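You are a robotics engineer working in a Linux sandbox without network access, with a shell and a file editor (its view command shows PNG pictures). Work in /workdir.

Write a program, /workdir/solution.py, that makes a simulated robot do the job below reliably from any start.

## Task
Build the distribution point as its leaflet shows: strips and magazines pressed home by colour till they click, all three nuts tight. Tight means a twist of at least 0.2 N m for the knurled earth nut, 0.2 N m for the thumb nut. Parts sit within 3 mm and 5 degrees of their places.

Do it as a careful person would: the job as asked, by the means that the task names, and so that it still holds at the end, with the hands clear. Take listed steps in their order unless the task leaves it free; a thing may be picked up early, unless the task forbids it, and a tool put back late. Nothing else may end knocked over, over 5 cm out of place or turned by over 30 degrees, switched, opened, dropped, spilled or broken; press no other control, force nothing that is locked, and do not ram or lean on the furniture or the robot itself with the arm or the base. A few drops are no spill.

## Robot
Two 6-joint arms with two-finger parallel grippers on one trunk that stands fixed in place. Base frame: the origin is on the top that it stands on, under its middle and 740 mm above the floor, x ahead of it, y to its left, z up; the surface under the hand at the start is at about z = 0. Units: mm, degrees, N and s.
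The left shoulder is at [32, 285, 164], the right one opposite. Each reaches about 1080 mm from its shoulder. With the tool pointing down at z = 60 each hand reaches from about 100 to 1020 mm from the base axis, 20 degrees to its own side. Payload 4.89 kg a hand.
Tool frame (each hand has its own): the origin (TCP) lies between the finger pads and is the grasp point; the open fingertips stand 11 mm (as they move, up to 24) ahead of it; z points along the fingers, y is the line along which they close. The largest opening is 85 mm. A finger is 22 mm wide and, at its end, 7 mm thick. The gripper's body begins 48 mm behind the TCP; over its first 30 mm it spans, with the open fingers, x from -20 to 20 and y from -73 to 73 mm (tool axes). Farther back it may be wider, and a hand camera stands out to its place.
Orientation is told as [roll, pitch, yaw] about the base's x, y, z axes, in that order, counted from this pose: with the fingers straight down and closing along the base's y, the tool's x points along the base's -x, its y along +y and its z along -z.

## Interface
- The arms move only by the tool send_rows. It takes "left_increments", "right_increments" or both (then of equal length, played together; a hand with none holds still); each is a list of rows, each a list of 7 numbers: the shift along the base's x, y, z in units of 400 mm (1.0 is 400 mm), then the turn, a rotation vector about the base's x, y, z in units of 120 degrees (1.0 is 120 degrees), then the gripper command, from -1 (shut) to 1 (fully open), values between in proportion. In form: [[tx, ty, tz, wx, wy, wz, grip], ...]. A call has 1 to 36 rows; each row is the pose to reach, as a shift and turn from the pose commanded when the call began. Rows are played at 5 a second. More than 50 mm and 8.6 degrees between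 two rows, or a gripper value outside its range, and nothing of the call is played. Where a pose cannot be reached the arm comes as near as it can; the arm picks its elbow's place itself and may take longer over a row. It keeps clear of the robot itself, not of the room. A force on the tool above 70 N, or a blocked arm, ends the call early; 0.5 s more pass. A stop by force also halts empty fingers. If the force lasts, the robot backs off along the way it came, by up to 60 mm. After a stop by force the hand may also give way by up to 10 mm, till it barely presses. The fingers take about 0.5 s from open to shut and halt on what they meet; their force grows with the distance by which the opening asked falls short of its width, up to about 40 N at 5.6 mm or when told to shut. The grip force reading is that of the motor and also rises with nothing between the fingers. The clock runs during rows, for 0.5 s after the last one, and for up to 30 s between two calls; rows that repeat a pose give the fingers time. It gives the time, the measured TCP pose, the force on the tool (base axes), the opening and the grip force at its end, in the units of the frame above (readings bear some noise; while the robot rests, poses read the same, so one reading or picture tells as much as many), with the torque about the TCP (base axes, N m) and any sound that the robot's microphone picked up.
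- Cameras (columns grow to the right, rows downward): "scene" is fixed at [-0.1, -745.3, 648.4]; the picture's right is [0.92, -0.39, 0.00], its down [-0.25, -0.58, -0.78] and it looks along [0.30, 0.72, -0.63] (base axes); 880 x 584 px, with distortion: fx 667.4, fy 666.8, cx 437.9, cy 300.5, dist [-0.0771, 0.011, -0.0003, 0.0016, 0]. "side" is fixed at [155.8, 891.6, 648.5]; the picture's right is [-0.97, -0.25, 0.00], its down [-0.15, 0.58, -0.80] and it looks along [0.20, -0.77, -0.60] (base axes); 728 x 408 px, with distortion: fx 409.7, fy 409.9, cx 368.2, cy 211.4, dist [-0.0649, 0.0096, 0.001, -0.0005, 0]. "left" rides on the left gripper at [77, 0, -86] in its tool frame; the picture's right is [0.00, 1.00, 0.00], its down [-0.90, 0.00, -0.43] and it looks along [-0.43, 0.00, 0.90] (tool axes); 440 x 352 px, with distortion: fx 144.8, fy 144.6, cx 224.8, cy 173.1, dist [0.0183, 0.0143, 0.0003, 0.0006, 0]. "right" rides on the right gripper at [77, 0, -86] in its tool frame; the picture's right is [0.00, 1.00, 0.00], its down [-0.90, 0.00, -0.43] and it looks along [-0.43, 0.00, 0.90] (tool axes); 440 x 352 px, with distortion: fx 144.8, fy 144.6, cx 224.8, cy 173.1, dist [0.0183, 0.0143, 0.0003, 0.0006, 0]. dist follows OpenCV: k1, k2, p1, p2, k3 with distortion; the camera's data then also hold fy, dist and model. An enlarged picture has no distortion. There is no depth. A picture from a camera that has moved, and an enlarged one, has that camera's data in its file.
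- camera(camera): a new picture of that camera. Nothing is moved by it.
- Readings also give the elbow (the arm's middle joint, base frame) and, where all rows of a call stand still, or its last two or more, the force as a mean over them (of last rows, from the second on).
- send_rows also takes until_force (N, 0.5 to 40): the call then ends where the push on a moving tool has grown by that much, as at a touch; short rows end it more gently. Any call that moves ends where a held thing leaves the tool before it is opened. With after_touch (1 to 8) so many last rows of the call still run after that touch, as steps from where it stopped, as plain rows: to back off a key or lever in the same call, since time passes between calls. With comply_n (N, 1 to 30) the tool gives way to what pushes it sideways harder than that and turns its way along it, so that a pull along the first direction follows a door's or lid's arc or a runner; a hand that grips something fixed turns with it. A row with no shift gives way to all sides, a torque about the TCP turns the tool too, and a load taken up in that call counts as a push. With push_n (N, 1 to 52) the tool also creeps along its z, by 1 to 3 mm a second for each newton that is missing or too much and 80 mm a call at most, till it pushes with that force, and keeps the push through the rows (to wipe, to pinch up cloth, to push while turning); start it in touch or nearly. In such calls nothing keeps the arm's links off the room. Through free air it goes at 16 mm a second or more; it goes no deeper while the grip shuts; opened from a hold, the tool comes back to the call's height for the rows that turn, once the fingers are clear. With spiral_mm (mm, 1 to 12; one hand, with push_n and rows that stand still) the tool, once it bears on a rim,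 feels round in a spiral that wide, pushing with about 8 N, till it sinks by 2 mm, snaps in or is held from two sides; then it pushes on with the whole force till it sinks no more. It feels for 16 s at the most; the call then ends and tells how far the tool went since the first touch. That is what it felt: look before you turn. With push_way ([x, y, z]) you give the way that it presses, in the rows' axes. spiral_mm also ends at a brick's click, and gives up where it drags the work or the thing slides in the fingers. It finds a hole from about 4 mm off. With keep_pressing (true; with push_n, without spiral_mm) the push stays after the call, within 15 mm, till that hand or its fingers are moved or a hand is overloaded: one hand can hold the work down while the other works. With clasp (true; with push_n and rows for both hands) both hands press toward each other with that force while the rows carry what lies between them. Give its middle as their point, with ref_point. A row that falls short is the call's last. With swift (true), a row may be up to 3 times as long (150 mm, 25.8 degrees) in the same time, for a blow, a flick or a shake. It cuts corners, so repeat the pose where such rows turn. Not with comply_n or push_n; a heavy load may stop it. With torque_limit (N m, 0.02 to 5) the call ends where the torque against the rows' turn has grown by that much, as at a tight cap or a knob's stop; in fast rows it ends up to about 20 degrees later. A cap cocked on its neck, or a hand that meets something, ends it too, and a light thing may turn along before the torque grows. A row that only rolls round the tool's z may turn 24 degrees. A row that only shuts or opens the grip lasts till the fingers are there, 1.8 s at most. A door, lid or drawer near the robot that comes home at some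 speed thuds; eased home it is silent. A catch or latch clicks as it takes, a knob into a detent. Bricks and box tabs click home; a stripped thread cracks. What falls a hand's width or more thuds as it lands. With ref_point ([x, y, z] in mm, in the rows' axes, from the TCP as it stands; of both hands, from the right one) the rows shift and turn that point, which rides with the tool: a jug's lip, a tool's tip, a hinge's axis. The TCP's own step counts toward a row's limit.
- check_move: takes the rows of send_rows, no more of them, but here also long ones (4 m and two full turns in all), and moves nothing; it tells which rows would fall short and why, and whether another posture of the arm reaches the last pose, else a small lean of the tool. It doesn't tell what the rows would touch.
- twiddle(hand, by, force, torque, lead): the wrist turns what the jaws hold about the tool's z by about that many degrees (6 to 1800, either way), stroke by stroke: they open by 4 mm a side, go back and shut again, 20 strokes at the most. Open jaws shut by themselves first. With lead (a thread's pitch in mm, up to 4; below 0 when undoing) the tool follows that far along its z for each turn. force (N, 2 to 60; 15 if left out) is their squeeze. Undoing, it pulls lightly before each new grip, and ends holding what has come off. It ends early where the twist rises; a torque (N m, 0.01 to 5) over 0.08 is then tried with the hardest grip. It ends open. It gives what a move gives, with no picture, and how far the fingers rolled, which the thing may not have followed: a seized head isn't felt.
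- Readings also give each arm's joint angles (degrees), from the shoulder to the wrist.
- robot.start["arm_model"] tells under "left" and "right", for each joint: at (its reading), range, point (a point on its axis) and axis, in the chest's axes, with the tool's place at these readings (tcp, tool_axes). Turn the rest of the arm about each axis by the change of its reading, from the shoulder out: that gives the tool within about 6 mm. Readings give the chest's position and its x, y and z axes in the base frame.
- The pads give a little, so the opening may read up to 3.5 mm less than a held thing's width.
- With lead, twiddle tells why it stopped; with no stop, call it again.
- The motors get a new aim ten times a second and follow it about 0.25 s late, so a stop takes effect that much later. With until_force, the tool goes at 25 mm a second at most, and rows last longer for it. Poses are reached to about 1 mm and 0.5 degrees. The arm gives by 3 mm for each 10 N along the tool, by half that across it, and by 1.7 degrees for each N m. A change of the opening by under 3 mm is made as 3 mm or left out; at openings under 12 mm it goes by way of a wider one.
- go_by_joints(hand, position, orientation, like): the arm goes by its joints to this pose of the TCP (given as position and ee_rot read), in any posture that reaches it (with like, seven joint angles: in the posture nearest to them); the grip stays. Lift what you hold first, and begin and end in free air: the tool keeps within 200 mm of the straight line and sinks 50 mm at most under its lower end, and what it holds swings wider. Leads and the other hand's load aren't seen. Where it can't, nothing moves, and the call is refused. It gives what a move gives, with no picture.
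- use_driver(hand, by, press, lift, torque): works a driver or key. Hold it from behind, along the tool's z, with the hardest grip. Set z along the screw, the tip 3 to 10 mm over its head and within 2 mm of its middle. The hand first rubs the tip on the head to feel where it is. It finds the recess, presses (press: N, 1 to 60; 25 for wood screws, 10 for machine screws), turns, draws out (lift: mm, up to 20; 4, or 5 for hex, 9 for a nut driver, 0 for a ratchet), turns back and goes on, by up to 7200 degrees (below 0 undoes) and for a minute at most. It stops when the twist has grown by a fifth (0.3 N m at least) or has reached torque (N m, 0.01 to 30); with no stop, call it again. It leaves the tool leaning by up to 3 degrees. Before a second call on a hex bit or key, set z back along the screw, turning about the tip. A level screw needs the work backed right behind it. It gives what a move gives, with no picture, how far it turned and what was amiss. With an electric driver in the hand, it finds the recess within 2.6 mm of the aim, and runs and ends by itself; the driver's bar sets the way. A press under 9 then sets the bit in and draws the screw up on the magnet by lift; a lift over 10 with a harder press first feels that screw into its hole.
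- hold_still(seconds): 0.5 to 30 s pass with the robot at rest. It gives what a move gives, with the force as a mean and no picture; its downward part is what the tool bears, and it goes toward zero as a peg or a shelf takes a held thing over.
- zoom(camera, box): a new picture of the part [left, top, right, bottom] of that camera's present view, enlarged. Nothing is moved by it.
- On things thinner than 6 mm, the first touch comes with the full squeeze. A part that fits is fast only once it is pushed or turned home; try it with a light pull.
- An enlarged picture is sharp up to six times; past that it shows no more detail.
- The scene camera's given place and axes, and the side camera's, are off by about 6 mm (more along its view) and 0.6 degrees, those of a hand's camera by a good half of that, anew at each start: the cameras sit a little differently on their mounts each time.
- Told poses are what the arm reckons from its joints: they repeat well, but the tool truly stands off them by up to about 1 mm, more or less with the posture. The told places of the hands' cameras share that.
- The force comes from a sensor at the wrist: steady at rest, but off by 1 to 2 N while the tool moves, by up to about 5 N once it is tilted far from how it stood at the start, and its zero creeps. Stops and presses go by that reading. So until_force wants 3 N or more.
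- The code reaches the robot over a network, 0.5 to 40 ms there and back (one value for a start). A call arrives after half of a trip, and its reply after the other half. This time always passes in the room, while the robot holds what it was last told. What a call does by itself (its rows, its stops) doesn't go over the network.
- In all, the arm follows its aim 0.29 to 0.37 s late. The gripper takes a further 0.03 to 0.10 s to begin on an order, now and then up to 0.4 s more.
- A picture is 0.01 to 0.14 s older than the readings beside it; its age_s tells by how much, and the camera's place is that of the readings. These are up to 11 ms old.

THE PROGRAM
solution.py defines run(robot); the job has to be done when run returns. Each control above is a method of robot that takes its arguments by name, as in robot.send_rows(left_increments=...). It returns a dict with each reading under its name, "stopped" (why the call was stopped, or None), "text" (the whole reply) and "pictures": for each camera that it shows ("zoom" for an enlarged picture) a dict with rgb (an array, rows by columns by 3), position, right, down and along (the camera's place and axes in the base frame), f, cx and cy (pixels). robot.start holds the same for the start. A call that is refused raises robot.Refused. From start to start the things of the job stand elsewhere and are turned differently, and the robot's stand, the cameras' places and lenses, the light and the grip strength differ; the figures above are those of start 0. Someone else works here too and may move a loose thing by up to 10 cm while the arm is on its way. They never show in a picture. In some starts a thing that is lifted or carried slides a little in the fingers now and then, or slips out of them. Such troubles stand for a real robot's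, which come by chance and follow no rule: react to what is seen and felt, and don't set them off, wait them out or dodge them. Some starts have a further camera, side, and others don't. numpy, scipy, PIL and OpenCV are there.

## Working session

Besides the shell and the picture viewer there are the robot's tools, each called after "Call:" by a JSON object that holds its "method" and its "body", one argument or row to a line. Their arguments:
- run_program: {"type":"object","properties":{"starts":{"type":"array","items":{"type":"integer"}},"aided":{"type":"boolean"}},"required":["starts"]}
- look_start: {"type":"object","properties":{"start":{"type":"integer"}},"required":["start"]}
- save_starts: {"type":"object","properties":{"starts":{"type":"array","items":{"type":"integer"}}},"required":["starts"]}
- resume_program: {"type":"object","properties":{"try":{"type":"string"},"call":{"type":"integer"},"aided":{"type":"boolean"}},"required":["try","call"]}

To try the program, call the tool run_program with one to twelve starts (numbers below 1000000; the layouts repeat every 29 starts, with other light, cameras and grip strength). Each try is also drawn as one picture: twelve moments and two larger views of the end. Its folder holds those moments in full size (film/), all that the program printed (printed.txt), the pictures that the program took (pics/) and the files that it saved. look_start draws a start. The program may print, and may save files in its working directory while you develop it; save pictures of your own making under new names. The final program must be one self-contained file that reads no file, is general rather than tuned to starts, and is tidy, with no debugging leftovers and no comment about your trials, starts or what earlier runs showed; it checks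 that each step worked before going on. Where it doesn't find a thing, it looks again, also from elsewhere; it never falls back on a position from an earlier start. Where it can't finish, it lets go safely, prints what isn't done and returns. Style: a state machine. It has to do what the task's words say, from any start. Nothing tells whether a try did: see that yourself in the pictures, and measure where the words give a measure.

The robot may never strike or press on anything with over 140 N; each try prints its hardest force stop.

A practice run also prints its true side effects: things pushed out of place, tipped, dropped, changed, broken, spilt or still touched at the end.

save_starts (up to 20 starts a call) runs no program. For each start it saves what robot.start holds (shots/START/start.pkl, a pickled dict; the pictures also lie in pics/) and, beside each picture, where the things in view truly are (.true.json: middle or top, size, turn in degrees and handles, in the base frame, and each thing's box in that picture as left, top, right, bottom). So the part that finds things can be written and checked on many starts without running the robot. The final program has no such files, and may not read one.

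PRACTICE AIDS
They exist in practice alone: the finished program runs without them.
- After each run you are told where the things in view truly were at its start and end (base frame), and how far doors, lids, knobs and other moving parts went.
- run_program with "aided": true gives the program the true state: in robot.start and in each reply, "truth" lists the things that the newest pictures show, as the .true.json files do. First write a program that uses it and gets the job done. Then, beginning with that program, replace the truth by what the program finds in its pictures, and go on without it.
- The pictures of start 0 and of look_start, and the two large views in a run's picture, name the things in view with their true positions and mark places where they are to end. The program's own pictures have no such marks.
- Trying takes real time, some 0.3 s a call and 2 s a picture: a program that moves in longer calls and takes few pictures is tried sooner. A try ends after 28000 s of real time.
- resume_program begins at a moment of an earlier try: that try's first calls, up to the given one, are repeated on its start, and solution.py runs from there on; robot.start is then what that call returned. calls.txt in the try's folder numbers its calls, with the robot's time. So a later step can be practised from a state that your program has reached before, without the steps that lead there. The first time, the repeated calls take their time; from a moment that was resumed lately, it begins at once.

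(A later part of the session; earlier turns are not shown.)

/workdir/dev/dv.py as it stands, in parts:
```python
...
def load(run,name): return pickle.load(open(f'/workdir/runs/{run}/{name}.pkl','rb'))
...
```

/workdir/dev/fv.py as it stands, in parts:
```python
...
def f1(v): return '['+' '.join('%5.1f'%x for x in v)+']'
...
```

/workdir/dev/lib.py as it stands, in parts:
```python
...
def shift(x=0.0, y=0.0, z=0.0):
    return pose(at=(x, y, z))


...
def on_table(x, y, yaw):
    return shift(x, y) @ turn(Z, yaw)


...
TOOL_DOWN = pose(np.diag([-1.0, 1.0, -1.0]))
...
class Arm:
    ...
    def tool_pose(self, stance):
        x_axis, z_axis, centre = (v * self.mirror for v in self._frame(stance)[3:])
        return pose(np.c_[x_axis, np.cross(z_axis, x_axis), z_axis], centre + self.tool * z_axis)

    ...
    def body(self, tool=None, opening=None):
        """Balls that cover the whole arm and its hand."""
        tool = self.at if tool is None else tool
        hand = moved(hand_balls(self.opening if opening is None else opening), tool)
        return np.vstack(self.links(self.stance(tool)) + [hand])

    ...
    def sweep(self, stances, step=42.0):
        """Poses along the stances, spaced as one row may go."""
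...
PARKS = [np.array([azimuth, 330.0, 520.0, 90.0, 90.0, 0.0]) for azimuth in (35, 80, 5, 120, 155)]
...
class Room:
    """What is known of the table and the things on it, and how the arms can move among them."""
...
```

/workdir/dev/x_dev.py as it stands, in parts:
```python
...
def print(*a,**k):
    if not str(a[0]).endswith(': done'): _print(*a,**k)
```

View /workdir/pics/m.png

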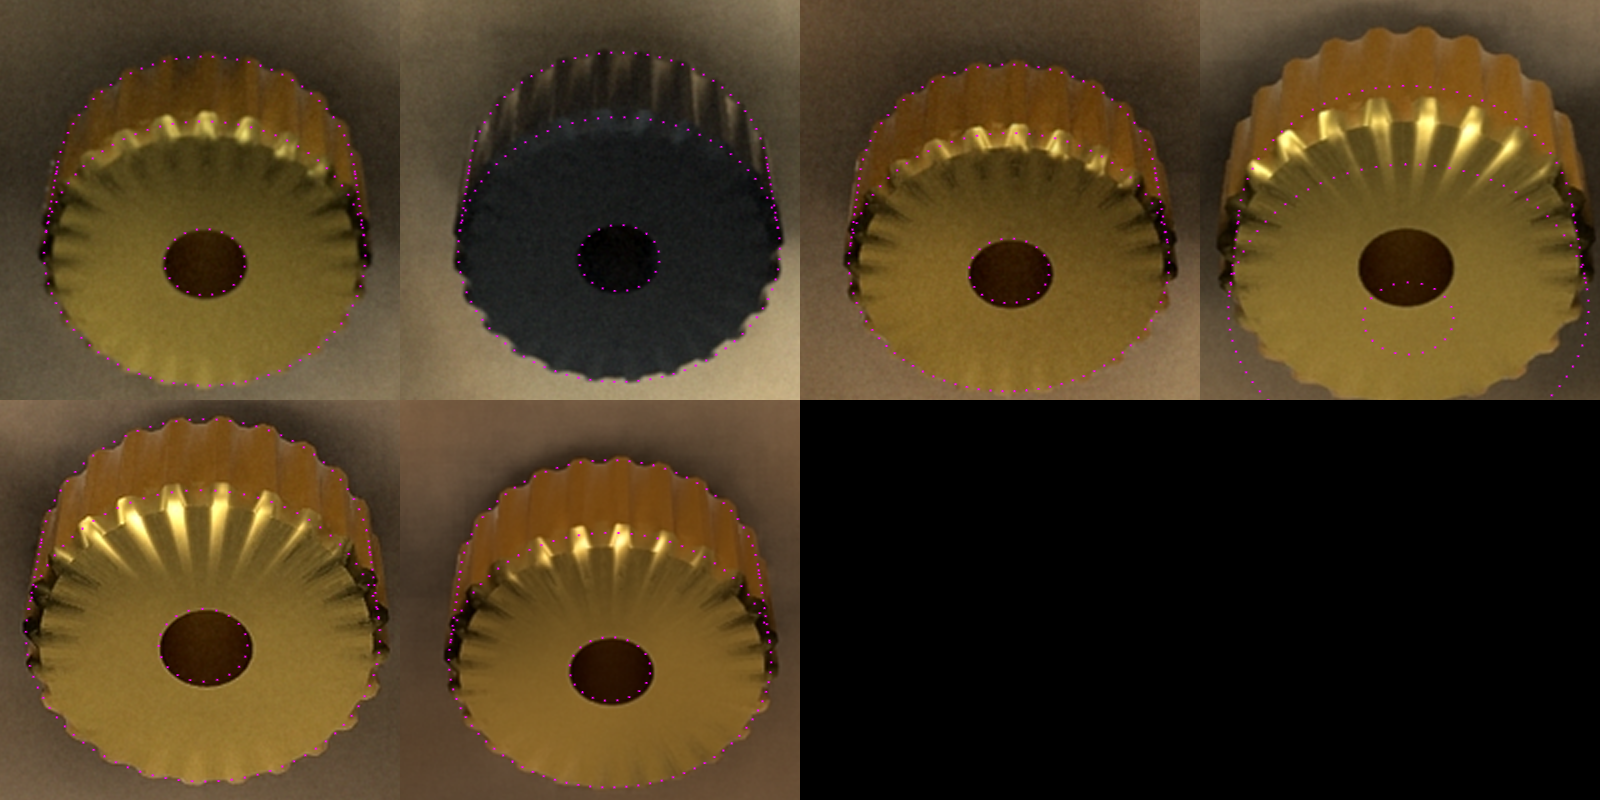

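```bash
cd /workdir/dev; python3 sl.py 019_start0 134 150 j | cut -c1-420; echo; grep -n "twiddle" ../runs/019_start{1,2,10}/log.txt | sed -e 's/finger_force.*joint angles/ja/' | cut -c1-520
```

```text
#134 R {right: 12r [0,0,-31.1,0,0,0,-1],until_force: 6.0} -> t137.7; p[218.5,115.6,75.3]; r[1,-1.1,179.9]; F[-0.1,-0.4,1.4]; M[0.06,02,0.03]; w26.0; ff39.4; joint angles: [59.4,19.5,0,109.2,127.2,89.6,-120.4]; STOP 7 (right hand): FORCE;
sink 6.0 -> height 12.05 side [-0.4 0.4]
#135 R {right: 8r [0,0,-20.3,0,0,0,-1],until_force: 12.0} -> t139.0; p[218.5,115.7,75.1]; r[1,-1.1,179.9]; F[0,0,1.3]; M[0.07,02,0.04]; w26.0; ff39.8; joint angles: [59.4,19.5,0,109.2,127.3,89.6,-120.4]; STOP 4 (right hand): FORCE;
sink 12.0 -> height 11.85 side [-0.4 0.5]
#136 R {right: 2r [0,0,0,0,0,0,-1],push_n: 10,spiral_mm: 3} -> t142.7; p[220.2,115,69.2]; r[0.9,-1.1,179.9]; F[-0.2,-0.2,1.3]; mF[-0.57,-0.99,7.18]; M[0.06,01,0]; w26.0; ff40.2; joint angles: [59.2,20,0,109.7,128.3,89.5,-120.7]; the right tool went since the first touch: [1.8,-0.7,-6]; STOP 2 (right hand): it sank and bears again,or is held from two sides; =meas
height 5.95
STATE tighten earth nut right t=143 call=136 way=(60,0,0,0,16) hold=[-0.3 0.4 0.2 1.1 1.7 -0]
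#137 R twiddle {hand: right,by: 720,force: 15,torque: 0.3,lead: 1.0} -> t185.1; p[219.7,113.8,66.6]; r[-0.9,1.1,0.1]; F[-0.1,-0.5,0.6]; mF[07,-0.18,0.51]; M[0.08,0,0]; w38.9; ff0.1; joint angles: [59.2,20.1,0,110,128.8,89.5,59]; fingers rolled: 720.0; strokes: 5
#138 R {right: 28r [-1,0.8,0,1.1,1.2,164.8,-0.1]} -> t191.4; p[218.9,114.5,66.3]; r[0.2,0.9,165.1]; F[-0.7,-0.3,0.3]; M[0.03,07,0.01]; w38.9; ff0.0; joint angles: [59.9,19.9,0,110.8,130.8,90.9,-105.1]
#139 R {right: 4r [-0.1,0.1,0,0.1,0.1,15,-0.1]} -> t192.9; p[219.1,115.2,66.8]; r[0.1,0.7,179.9]; F[-0.5,-0.4,0.5]; M[0.04,06,01]; w38.9; ff0.0; joint angles: [59.8,19.8,0,110.8,130.9,90.6,-120]
#140 R twiddle {hand: right,by: 720,force: 15,torque: 0.3,lead: 1.0} -> t235.9; p[219.2,114.4,65]; r[-1.3,-0.8,0.3]; F[-0.4,-0.3,0.3]; mF[-0.19,-0.17,0.23]; M[0.03,04,0.02]; w38.9; ff0.1; joint angles: [60.1,20.3,0,110.2,129.8,91.3,59.8]; fingers rolled: 720.0; strokes: 5
#141 R {right: 28r [-0.6,0.3,0,-1.7,1.7,164.6,-0.1]} -> t242.2; p[218.8,114.3,65.2]; r[-0.2,0.7,164.9]; F[-0.7,0,0.3]; M[01,07,0.02]; w38.9; ff0.1; joint angles: [59.8,19.9,0,111.1,131.3,90.6,-105.1]
#142 R {right: 4r [-0.1,0,0,-0.2,0.2,15,-0.1]} -> t243.7; p[218,114.6,65.1]; r[0.1,0.6,179.8]; F[-0.4,-0.2,0.4]; M[0,05,0.01]; w38.9; ff0.1; joint angles: [59.9,19.9,0,111,131.2,90.6,-120]
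#143 R twiddle {hand: right,by: 720,force: 15,torque: 0.3,lead: 1.0} -> t286.1; p[219.4,114,62.5]; r[-1.2,-0.7,0.5]; F[-0.6,0,0.6]; mF[-0.57,05,0.42]; M[04,06,0.01]; w38.9; ff0.0; joint angles: [60,20.5,0,110.4,130.2,91.2,59.5]; fingers rolled: 720.0; strokes: 5
#144 R {right: 28r [-0.7,0.6,0,-1.5,1.6,164.4,-0.1]} -> t292.4; p[218.7,114.3,62.7]; r[0.1,0.7,164.8]; F[0,-0.3,0.1]; M[0.03,0.01,01]; w38.9; ff0.1; joint angles: [59.9,20.2,0,111,131.3,90.7,-104.9]
#145 R {right: 4r [-0.1,0.1,0,-0.1,0.1,14.9,-0.1]} -> t293.9; p[218.7,114.3,62.4]; r[0,0.4,179.8]; F[-0.4,-0.2,0.2]; M[01,04,01]; w38.9; ff0.0; joint angles: [59.7,20.1,0,111.2,131.5,90.4,-120.1]
#146 R twiddle {hand: right,by: 720,force: 15,torque: 0.3,lead: 1.0} -> t307.8; p[218.5,114.1,62.4]; r[0,0.3,137]; F[-0.4,0,0.4]; mF[-0.46,-0.17,0.48]; M[04,05,0]; w39.3; ff0.1; joint angles: [59.7,20.2,0,111,131.1,90.3,-77.3]; fingers rolled: 34.0; strokes: 2; stopped: the twist at the wrist rose to the torque asked for
#147 R {right: 13r [-0.1,0.1,35,0,0,0,-0.1],until_force: 12.0} -> t311.1; p[218.3,114.1,97.4]; r[0,0.3,137]; F[-0.4,-0.3,0.2]; M[0,03,0]; w39.3; ff0.0; joint angles: [59.7,17,0,109.1,126,90.3,-77.3]
#148 R {right: 4r [-0.1,0.1,35,0,0,0,-0.1]} -> t312.6; p[218.7,114.1,132.4]; r[0,0.3,137]; F[-0.6,-0.4,-0.5]; M[0.04,06,0]; w39.3; ff0.0; joint angles: [59.7,14.3,0,106.6,120.8,90.3,-77.3]
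height 69.30
STATE check earth nut right t=313 call=148 way=(60,0,0,0,16)
see 149_73 lying case q=0.83 like=0.77 d=[0.8 0.4 -0.5 -0.3 0 0.6] at=[279.1 114.0 1] yaw=-89.4 up=[0 0 1] px=0.8 cpu=0.6
see 150_74 seated earth nut q=0.73 like=0.79 d=[0.8 0.1 1.8 -2.1 0.4 0.1] at=[218.9 112.6 36.7] yaw=-89.3 up=[0 0 1] px=3.9 cpu=0.1
STATE approach first grommet right t=313 call=150 way=None

../runs/019_start1/log.txt:158:#126 R twiddle {'hand': 'right', 'by': 720, 'force': 15, 'torque': 0.3, 'lead': 1.0} -> time_s: 174.0; position: [252.5, 69.8, 67.1]; ee_rot: [-0.3, 2.7, -5.7]; force: [0.1, 0.0, 0.3]; mean force: [0.16, 0.29, 0.01]; moment: [0.0, 0.02, 0.01]; width: 38.4; ja: [52.8, 16.4, 0.0, 115.1, 129.9, 87.9, 58.5]; fingers rolled: 720.0; strokes: 5
../runs/019_start1/log.txt:161:#129 R twiddle {'hand': 'right', 'by': 720, 'force': 15, 'torque': 0.3, 'lead': 1.0} -> time_s: 222.9; position: [251.2, 70.9, 65.1]; ee_rot: [0.6, 0.2, -5.6]; force: [0.4, 0.3, -0.2]; mean force: [0.4, 0.35, -0.18]; moment: [-0.03, 0.05, 0.01]; width: 38.4; ja: [53.8, 16.2, 0.0, 116.5, 133.1, 89.5, 59.4]; fingers rolled: 720.0; strokes: 5
../runs/019_start1/log.txt:164:#132 R twiddle {'hand': 'right', 'by': 720, 'force': 15, 'torque': 0.3, 'lead': 1.0} -> time_s: 271.5; position: [251.1, 71.2, 62.3]; ee_rot: [0.4, -0.3, -6.3]; force: [0.4, 0.5, 0.1]; mean force: [0.44, 0.46, 0.04]; moment: [-0.07, 0.04, -0.01]; width: 38.4; ja: [54.0, 16.6, 0.0, 116.5, 133.5, 90.1, 60.3]; fingers rolled: 720.0; strokes: 5
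../runs/019_start1/log.txt:196:#151 L twiddle {'hand': 'left', 'by': 720, 'force': 15, 'torque': 0.3, 'lead': 1.0} -> time_s: 316.0; position: [251.0, 69.1, 63.7]; ee_rot: [-4.5, 2.0, -150.7]; force: [0.0, -0.1, -0.1]; mean force: [-0.31, -0.06, 0.04]; moment: [0.0, -0.02, -0.01]; width: 39.6; ja: [43.9, 2.7, 0.0, 132.3, 131.2, 93.2, -106.7]; fingers rolled: 29.0; strokes: 2; stopped: the twist at the wrist rose to the torque asked for
../runs/019_start1/log.txt:222:#166 L twiddle {'hand': 'left', 'by': 720, 'force': 15, 'torque': 0.3, 'lead': 1.0} -> time_s: 346.8; position: [251.2, 71.1, 62.4]; ee_rot: [0.5, -4.0, -67.7]; force: [-0.1, -0.3, 0.4]; mean force: [-0.22, -0.24, 0.32]; moment: [0.04, -0.03, -0.01]; width: 39.6; ja: [40.7, -0.7, 0.0, 138.8, 141.8, 88.6, -26.9]; fingers rolled: 19.0; strokes: 2; stopped: the twist at the wrist rose to the torque asked for
../runs/019_start2/log.txt:242:#194 L twiddle {'hand': 'left', 'by': 720, 'force': 15, 'torque': 0.3, 'lead': 1.0} -> time_s: 253.2; position: [244.9, 106.4, 65.1]; ee_rot: [-0.6, -0.3, -163.1]; force: [-0.4, -0.6, 0.0]; mean force: [-0.47, -0.41, -0.39]; moment: [0.1, -0.06, 0.01]; width: 38.5; ja: [37.9, -4.5, 0.0, 140.0, 134.8, 90.1, -125.1]; fingers rolled: 720.0; strokes: 5
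../runs/019_start10/log.txt:210:#162 R twiddle {'hand': 'right', 'by': 720, 'force': 15, 'torque': 0.3, 'lead': 1.0} -> time_s: 230.6; position: [233.9, 170.3, 59.2]; ee_rot: [0.5, -0.4, -79.6]; force: [0.2, -0.1, -0.2]; mean force: [0.12, -0.09, -0.13]; moment: [0.04, 0.02, 0.0]; width: 38.0; ja: [61.3, 26.9, 0.0, 101.1, 128.0, 90.6, 140.8]; fingers rolled: 720.0; strokes: 5
```

```bash
cd /workdir/dev; for r in 1 2 10; do grep -B3 "twiddle" ../runs/019_start$r/log.txt | grep -o "^#[0-9]* . [a-z_]*\|joint angles: [^;]*\|rolled: [0-9.]*" | paste -s -d' ' | sed 's/ #/\n#/g' | grep -B1 twiddle; done; python3 - <<'EOF'
import pickle
s=pickle.load(open('/workdir/shots/0/start.pkl','rb'))
for k in ('left','right'): print(s['arm_model'][k]['range'], s['arm_model'][k]['axis'][-1])
EOF
grep -h "twiddle" ../runs/01[0-4]_start0/log.txt ../runs/00[89]_start0/log.txt 2>/dev/null | cut -c1-600 | head
```

```text
#126 R twiddle joint angles: [52.8, 16.4, 0.0, 115.1, 129.9, 87.9, 58.5] rolled: 720.0
--
#128 R send_rows joint angles: [53.9, 16.4, 0.0, 115.5, 131.7, 89.9, -120.2]
#129 R twiddle joint angles: [53.8, 16.2, 0.0, 116.5, 133.1, 89.5, 59.4] rolled: 720.0
--
#131 R send_rows joint angles: [53.8, 16.5, 0.0, 116.0, 132.5, 89.6, -120.2]
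#132 R twiddle joint angles: [54.0, 16.6, 0.0, 116.5, 133.5, 90.1, 60.3] rolled: 720.0
#151 L twiddle joint angles: [43.9, 2.7, 0.0, 132.3, 131.2, 93.2, -106.7] rolled: 29.0
#166 L twiddle joint angles: [40.7, -0.7, 0.0, 138.8, 141.8, 88.6, -26.9] rolled: 19.0
#193 L send_rows joint angles: [37.8, -4.9, 0.0, 140.3, 135.4, 90.0, 55.1]
#194 L twiddle joint angles: [37.9, -4.5, 0.0, 140.0, 134.8, 90.1, -125.1] rolled: 720.0
#161 R send_rows joint angles: [61.1, 26.9, 0.0, 100.8, 127.4, 89.8, -39.4]
#162 R twiddle joint angles: [61.3, 26.9, 0.0, 101.1, 128.0, 90.6, 140.8] rolled: 720.0
[[-170.0, 170.0], [-95.0, 112.0], [0.0, 0.0], [2.0, 164.0], [-66.0, 273.0], [-170.0, 170.0], [-175.0, 175.0]] [-0.0007, 0.0005, 1.0]
[[-170.0, 170.0], [-95.0, 112.0], [0.0, 0.0], [2.0, 164.0], [-66.0, 273.0], [-170.0, 170.0], [-175.0, 175.0]] [0.0001, 0.0008, -1.0]
#62 twiddle {'hand': 'left', 'by': 1800, 'force': 15, 'torque': 0.3, 'lead': 1.0} real 23.0
```

```bash
cd /workdir/dev; python3 sl.py 019_start0 186 203 j | cut -c1-520; grep -h "check_move" ../runs/019_start*/log.txt | grep -v "every row is in reach" | cut -c1-330 | head -20
```

```text
see 186_90 hold second grommet q=0.91 like=0.97 d=[-0.1 0.1 -0.7 0.3 -0.1 -0] at=[412.8 -27.8 71.5] yaw=68.6 up=[0 0 1] px=4.6 cpu=0.5
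see 186_91 grip second grommet q=0.84 like=0.00 d=[-0.4 0.1 -0.2 0 -0.1 -0.1] at=[412.9 -27.5 71] yaw=68.7 up=[0 0 1] px=4.6 cpu=0.0
STATE carry second grommet right t=361 call=186 way=(0,0,0,0,16) hold=[-0.4 0.1 -0.2 0 -0.1 -0.1]
#187 L check_move {left: 8r [-157.9,222.2,0,0,0,45,1]} -> every row is in reach
#188 L {left: 9r [-157.9,222.2,0,0,0,45,1]} -> t364.2; p[249.6,722.1,442.8]; r[-0.1,0.4,79.9]; F[0.4,-0.2,-0.1]; M[0.05,0.06,0.01]; w85.3; ff0.1; joint angles: [-80,-19.4,0,91.4,71.7,89.9,0]
#189 R check_move {right: 11r [-225.9,205.7,51,0,0.1,21.9,-1]} -> every row is in reach
#190 R {right: 12r [-225.9,205.7,51,0,0.1,21.9,-1]} -> t367.4; p[187.2,177.8,148.5]; r[0.3,-0.1,90.5]; F[-0.3,-0.2,0.7]; M[0,02,0.02]; w14.7; ff39.8; joint angles: [65.2,19.9,0,96.3,116.1,89.7,-25.3]
see 191_92 lying case q=0.81 like=0.74 d=[-0.1 0.5 -0.8 0 0 -0] at=[279.8 114.3 0.7] yaw=-89.4 up=[0 0 1] px=1.1 cpu=0.6
see 192_93 hold second grommet q=0.87 like=0.90 d=[2.7 -0.1 -0.5 -0.4 -6.6 -0.3] at=[187.3 178.6 122.5] yaw=90.9 up=[0.1 0 1] px=4.6 cpu=0.6
STATE carry second grommet right t=367 call=192 way=(0,0,0,0,16) hold=[2.3 -0.1 -0.8 -0.4 -6.7 -0.4]
#193 L check_move {left: 13r [151.2,-406.4,0,0,-0,-75,1]} -> left hand would fall short: row 6,7,8,9,10,11,12,13 (row 6: the arm would meet the other arm; short by 13.0 mm and 2.0 degrees; another posture of the arm reaches the last pose)
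#194 L check_move {left: 13r [151.2,-406.4,0,0,-0,-75,1]} -> left hand would fall short: row 6,7,8,9,10,11,12,13 (row 6: the arm would meet the other arm; short by 13.0 mm and 2.0 degrees; another posture of the arm reaches the last pose)
#195 L check_move {left: 13r [151.2,-406.4,0,0,-0,-75,1]} -> left hand would fall short: row 6,7,8,9,10,11,12,13 (row 6: the arm would meet the other arm; short by 13.0 mm and 2.0 degrees; another posture of the arm reaches the last pose)
#196 L check_move {left: 13r [151.2,-406.4,0,0,-0,-75,1]} -> left hand would fall short: row 6,7,8,9,10,11,12,13 (row 6: the arm would meet the other arm; short by 13.0 mm and 2.0 degrees; another posture of the arm reaches the last pose)
#197 L check_move {left: 13r [151.2,-406.4,0,0,-0,-75,1]} -> left hand would fall short: row 6,7,8,9,10,11,12,13 (row 6: the arm would meet the other arm; short by 13.0 mm and 2.0 degrees; another posture of the arm reaches the last pose)
#198 L check_move {left: 15r [151.2,-406.4,0,0,-0,-75,1]} -> left hand would fall short: row 7,8,9,10,11,12,13,14,15 (row 7: the arm would meet the other arm; short by 12.0 mm and 2.0 degrees; another posture of the arm reaches the last pose)
TROUBLE in carry: no free way was found for the left arm
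STATE recover second grommet right t=367 call=198 way=(0,0,0,0,16) hold=[2.3 -0.1 -0.8 -0.4 -6.7 -0.4]
#199 R hold_still {seconds: 0.5} -> t370.2; p[187.4,177.8,148.6]; r[0.3,0,90.5]; F[-0.5,-0.3,0.9]; mF[-0.49,-0.36,0.8]; M[0.01,04,0.02]; w14.7; ff40.1; joint angles: [65.2,19.9,0,96.3,116.1,89.7,-25.3]
STATE carry second grommet right t=370 call=199 way=(0,0,0,0,16) hold=[2.3 -0.1 -0.8 -0.4 -6.7 -0.4]
#200 R check_move {right: 27r [-0.1,-1.9,-0.8,-1.6,10.8,-179.9,-1]} -> every row is in reach
#201 R {right: 25r [-0.1,-1.8,-0.9,-0.6,9.7,-169.6,-1]} -> t376.1; p[187.4,176,147.4]; r[0.5,6.6,-79.3]; F[-0.9,-0.9,0.3]; M[0.08,09,0.01]; w14.7; ff39.8; joint angles: [63.8,17.2,0,102,124.8,86.4,143.3]
#202 R {right: 3r [-0,-0.1,0,0.3,1.2,-10.3,-1]} -> t377.4; p[187.5,176,147.4]; r[-0.7,6.8,-89.7]; F[-1.1,-0.5,0.8]; M[0.01,-0.14,0]; w14.7; ff39.3; joint angles: [63.7,17.1,0,102.2,125.2,86.3,153.6]
see 203_94 lying case q=0.86 like=0.83 d=[1.1 -0.3 0.1 0.1 -0.1 0] at=[279.6 113.1 0.8] yaw=-89.3 up=[0 0 1] px=1.0 cpu=0.6
#193 L check_move {'left_increments': '13r [151.2, -406.4, 0.0, 0.0, -0.0, -75.0, 1.0]'} -> left hand would fall short: row 6, 7, 8, 9, 10, 11, 12, 13 (row 6: the arm would meet the other arm; short by 13.0 mm and 2.0 degrees; another posture of the arm reaches the last pose)
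#194 L check_move {'left_increments': '13r [151.2, -406.4, 0.0, 0.0, -0.0, -75.0, 1.0]'} -> left hand would fall short: row 6, 7, 8, 9, 10, 11, 12, 13 (row 6: the arm would meet the other arm; short by 13.0 mm and 2.0 degrees; another posture of the arm reaches the last pose)
#195 L check_move {'left_increments': '13r [151.2, -406.4, 0.0, 0.0, -0.0, -75.0, 1.0]'} -> left hand would fall short: row 6, 7, 8, 9, 10, 11, 12, 13 (row 6: the arm would meet the other arm; short by 13.0 mm and 2.0 degrees; another posture of the arm reaches the last pose)
#196 L check_move {'left_increments': '13r [151.2, -406.4, 0.0, 0.0, -0.0, -75.0, 1.0]'} -> left hand would fall short: row 6, 7, 8, 9, 10, 11, 12, 13 (row 6: the arm would meet the other arm; short by 13.0 mm and 2.0 degrees; another posture of the arm reaches the last pose)
#197 L check_move {'left_increments': '13r [151.2, -406.4, 0.0, 0.0, -0.0, -75.0, 1.0]'} -> left hand would fall short: row 6, 7, 8, 9, 10, 11, 12, 13 (row 6: the arm would meet the other arm; short by 13.0 mm and 2.0 degrees; another posture of the arm reaches the last pose)
#198 L check_move {'left_increments': '15r [151.2, -406.4, 0.0, 0.0, -0.0, -75.0, 1.0]'} -> left hand would fall short: row 7, 8, 9, 10, 11, 12, 13, 14, 15 (row 7: the arm would meet the other arm; short by 12.0 mm and 2.0 degrees; another posture of the arm reaches the last pose)
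```

```bash
cd /workdir/dev; sed -n 1,60p q1.py; cat > t7.py <<'EOF'
from fv import *
class Rb:
    start=pickle.load(open('/workdir/shots/0/start.pkl','rb'))
room=Room(Rb); R,L=room.arms
R.at=on_table(187.2,177.8,90.5)@shift(z=148.5)@TOOL_DOWN; R.opening=15
for k,s in enumerate(L.sweep([PARKS[1],PARKS[2]])):
    a=L.body(L.tool_pose(s)); b=R.body(); d=np.linalg.norm(a[:,None,:3]-b[:,:3],axis=2)-a[:,3:]-b[:,3]; i,j=np.unravel_index(d.argmin(),d.shape)
    print(k+1,'%.0f gap %.1f'%(s[0],d.min()),i,f1(a[i]),j,f1(b[j]))
EOF
python3 t7.py
```

```text
from dv import *
NAMES={'distribution case':'case','cable grommet':'grommet','earth bar':'bar','case cover':'cover','terminal strip':'strip','arrester magazine':'magazine','knurled earth nut':'earth nut','thumb nut':'thumb nut'}
class Fake:
    def __init__(s,st): s.start=st; s.rows=0
def fake_room(s,rng):
    R=Room(Fake(pickle.load(open(f'/workdir/shots/{s}/start.pkl','rb'))))
    for a in R.arms:
        a.can_play=lambda path:True
        def follow(path,opening=None,a=a):
            a.at=path[-1]; a.robot.rows+=len(path)+3.5
            if opening is not None: a.opening=opening
        a.follow=follow
    tr=truth(s); rng.shuffle(tr); bare=np.ones_like(R.bare); leaf=[t for t in tr if 'leaflet' in t['name']]
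    if not any('distribution' in t['name'] for t in leaf): leaf.append({'centre':[630,[t for t in tr if t['name']=='distribution case'][0]['centre'][1]],'size':[420,193]})
    bare[R.cells[...,0]>min(t['centre'][0] for t in leaf)+120]=0
    for t in leaf: bare[(R.cells[...,0]>t['centre'][0]-100)&(abs(R.cells[...,1]-t['centre'][1])<t['size'][0]/2+5)]=0
    R.note_bare(bare)
    for t in tr:
        k=NAMES.get(t['name'])
        th=next((x for x in R.things if k and x.name.endswith(k) and x.pose is None),None)
        if th: th.pose=on_table(*t['centre'][:2],t['yaw'])@th.resting(Z if t['tilt']<45 else Y*rng.choice([1,-1]))
    return R
if __name__=='__main__':
  for s in map(int,sys.argv[2:]):
    t0=time.time(); R=fake_room(s,np.random.default_rng(int(sys.argv[1])+s)); busy=R.arms[0]; log=[]
    for a in R.arms: a.at=shift(z=450-a.at[2,3])@a.at
    try:
        R.travel(R.arms[1],R.arms[1].tool_pose(PARKS[0]))
        for p in R.parts:
          if p.pose is None: log.append(p.name+' unseen'); continue
          for again in range(3):
            w=R.best_pick(p,busy,collections.Counter())
            if not w: log.append(f'{p.name} NOPICK {p.pose[:2,3]}'); p.pose=None; break
            a=w.arm; up=nearest_axis(p.pose[2,:3]); g=p.grip(up,*w[1:5]); op=p.width(up)+w.extra; T=p.pose@g; busy=a
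            R.make_way(a,[T,T@shift(z=-HOVER)]); R.travel(a,T@shift(z=-HOVER),op)
            up=nearest_axis(p.pose[2,:3]); a.part,a.hold,a.opening=p,p.squared(inv(g)),p.width(up); p.pose=None; a.at=shift(z=lift_of(p))@T
            note=a.side[0]+(f'L{w.lean}' if w.lean else '')+(f'T{w.tilt}' if w.tilt else '')+('n' if w.extra<16 else '')
            if up[2]<=0:
                Mt=R.meetings(a)
                if not Mt: log.append(p.name+' NOMEET'); a.part=a.hold=None; break
                m,given,g=Mt[0]; b=R.other(a); R.make_way(a,[given]); R.travel(a,given); T=given@a.hold@g
                R.travel(b,T@shift(z=-HOVER),40); b.at=T; b.part,b.hold,b.opening=p,inv(g),p.kind.width; a.part=a.hold=None; a.opening=48; a.at=given@shift(z=-HOVER)
                a=busy=b; note+=f'>{m:.0f}'
            S=R.seat_options(a,p,a.hold)
            if S:
                T=R.case.pose@p.seat@turn(Z,S[0][1])@inv(a.hold); H=R.hover_over(a,T,p,a.hold)[0]
                R.make_way(a,[T,H]); R.travel(a,H); p.seated=True; a.part=a.hold=None; log.append(note+f'/{S[0][0]:.0f}'); break
            T=R.free_spot(a); H=shift(z=lift_of(p))@T; R.make_way(a,[T,H]); R.travel(a,H); p.pose=T@a.hold; a.part=a.hold=None; log.append(note+' DOWN')
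    except Trouble as e: log.append(f'TROUBLE {p.name} {e}')
    print(s,'cpu',round(time.time()-t0),'s',round(R.arms[0].robot.rows/5),' '.join(log),flush=True)
1 77 gap 26.0 14 [169.9 284.0 464.1  52.0] 38 [187.2 177.8 408.7  43.0]
2 71 gap 19.8 14 [154.5 272.8 464.1  52.0] 38 [187.2 177.8 408.7  43.0]
3 64 gap 15.0 13 [145.6 279.5 414.1  52.0] 38 [187.2 177.8 408.7  43.0]
4 58 gap 14.6 13 [129.8 271.0 414.1  52.0] 38 [187.2 177.8 408.7  43.0]
5 52 gap 19.0 13 [113.2 264.3 414.1  52.0] 38 [187.2 177.8 408.7  43.0]
6 46 gap 21.1 10 [133.5 297.8 264.0  52.0] 121 [186.8 221.8 270.5  20.0]
7 39 gap 24.2 10 [119.8 290.5 264.0  52.0] 121 [186.8 221.8 270.5  20.0]
8 33 gap 31.2 10 [105.3 284.8 264.0  52.0] 121 [186.8 221.8 270.5  20.0]
9 27 gap 39.5 9 [106.3 288.7 214.0  52.0] 120 [186.8 221.8 252.5  20.0]
10 21 gap 40.2 7 [112.0 281.4 164.0  61.0] 73 [141.5 177.4 194.3  11.0]
11 14 gap 40.9 7 [ 96.6 276.5 164.0  61.0] 73 [141.5 177.4 194.3  11.0]
12 8 gap 45.5 7 [ 80.8 273.4 164.0  61.0] 73 [141.5 177.4 194.3  11.0]
13 5 gap 49.1 7 [ 72.8 272.5 164.0  61.0] 73 [141.5 177.4 194.3  11.0]
```

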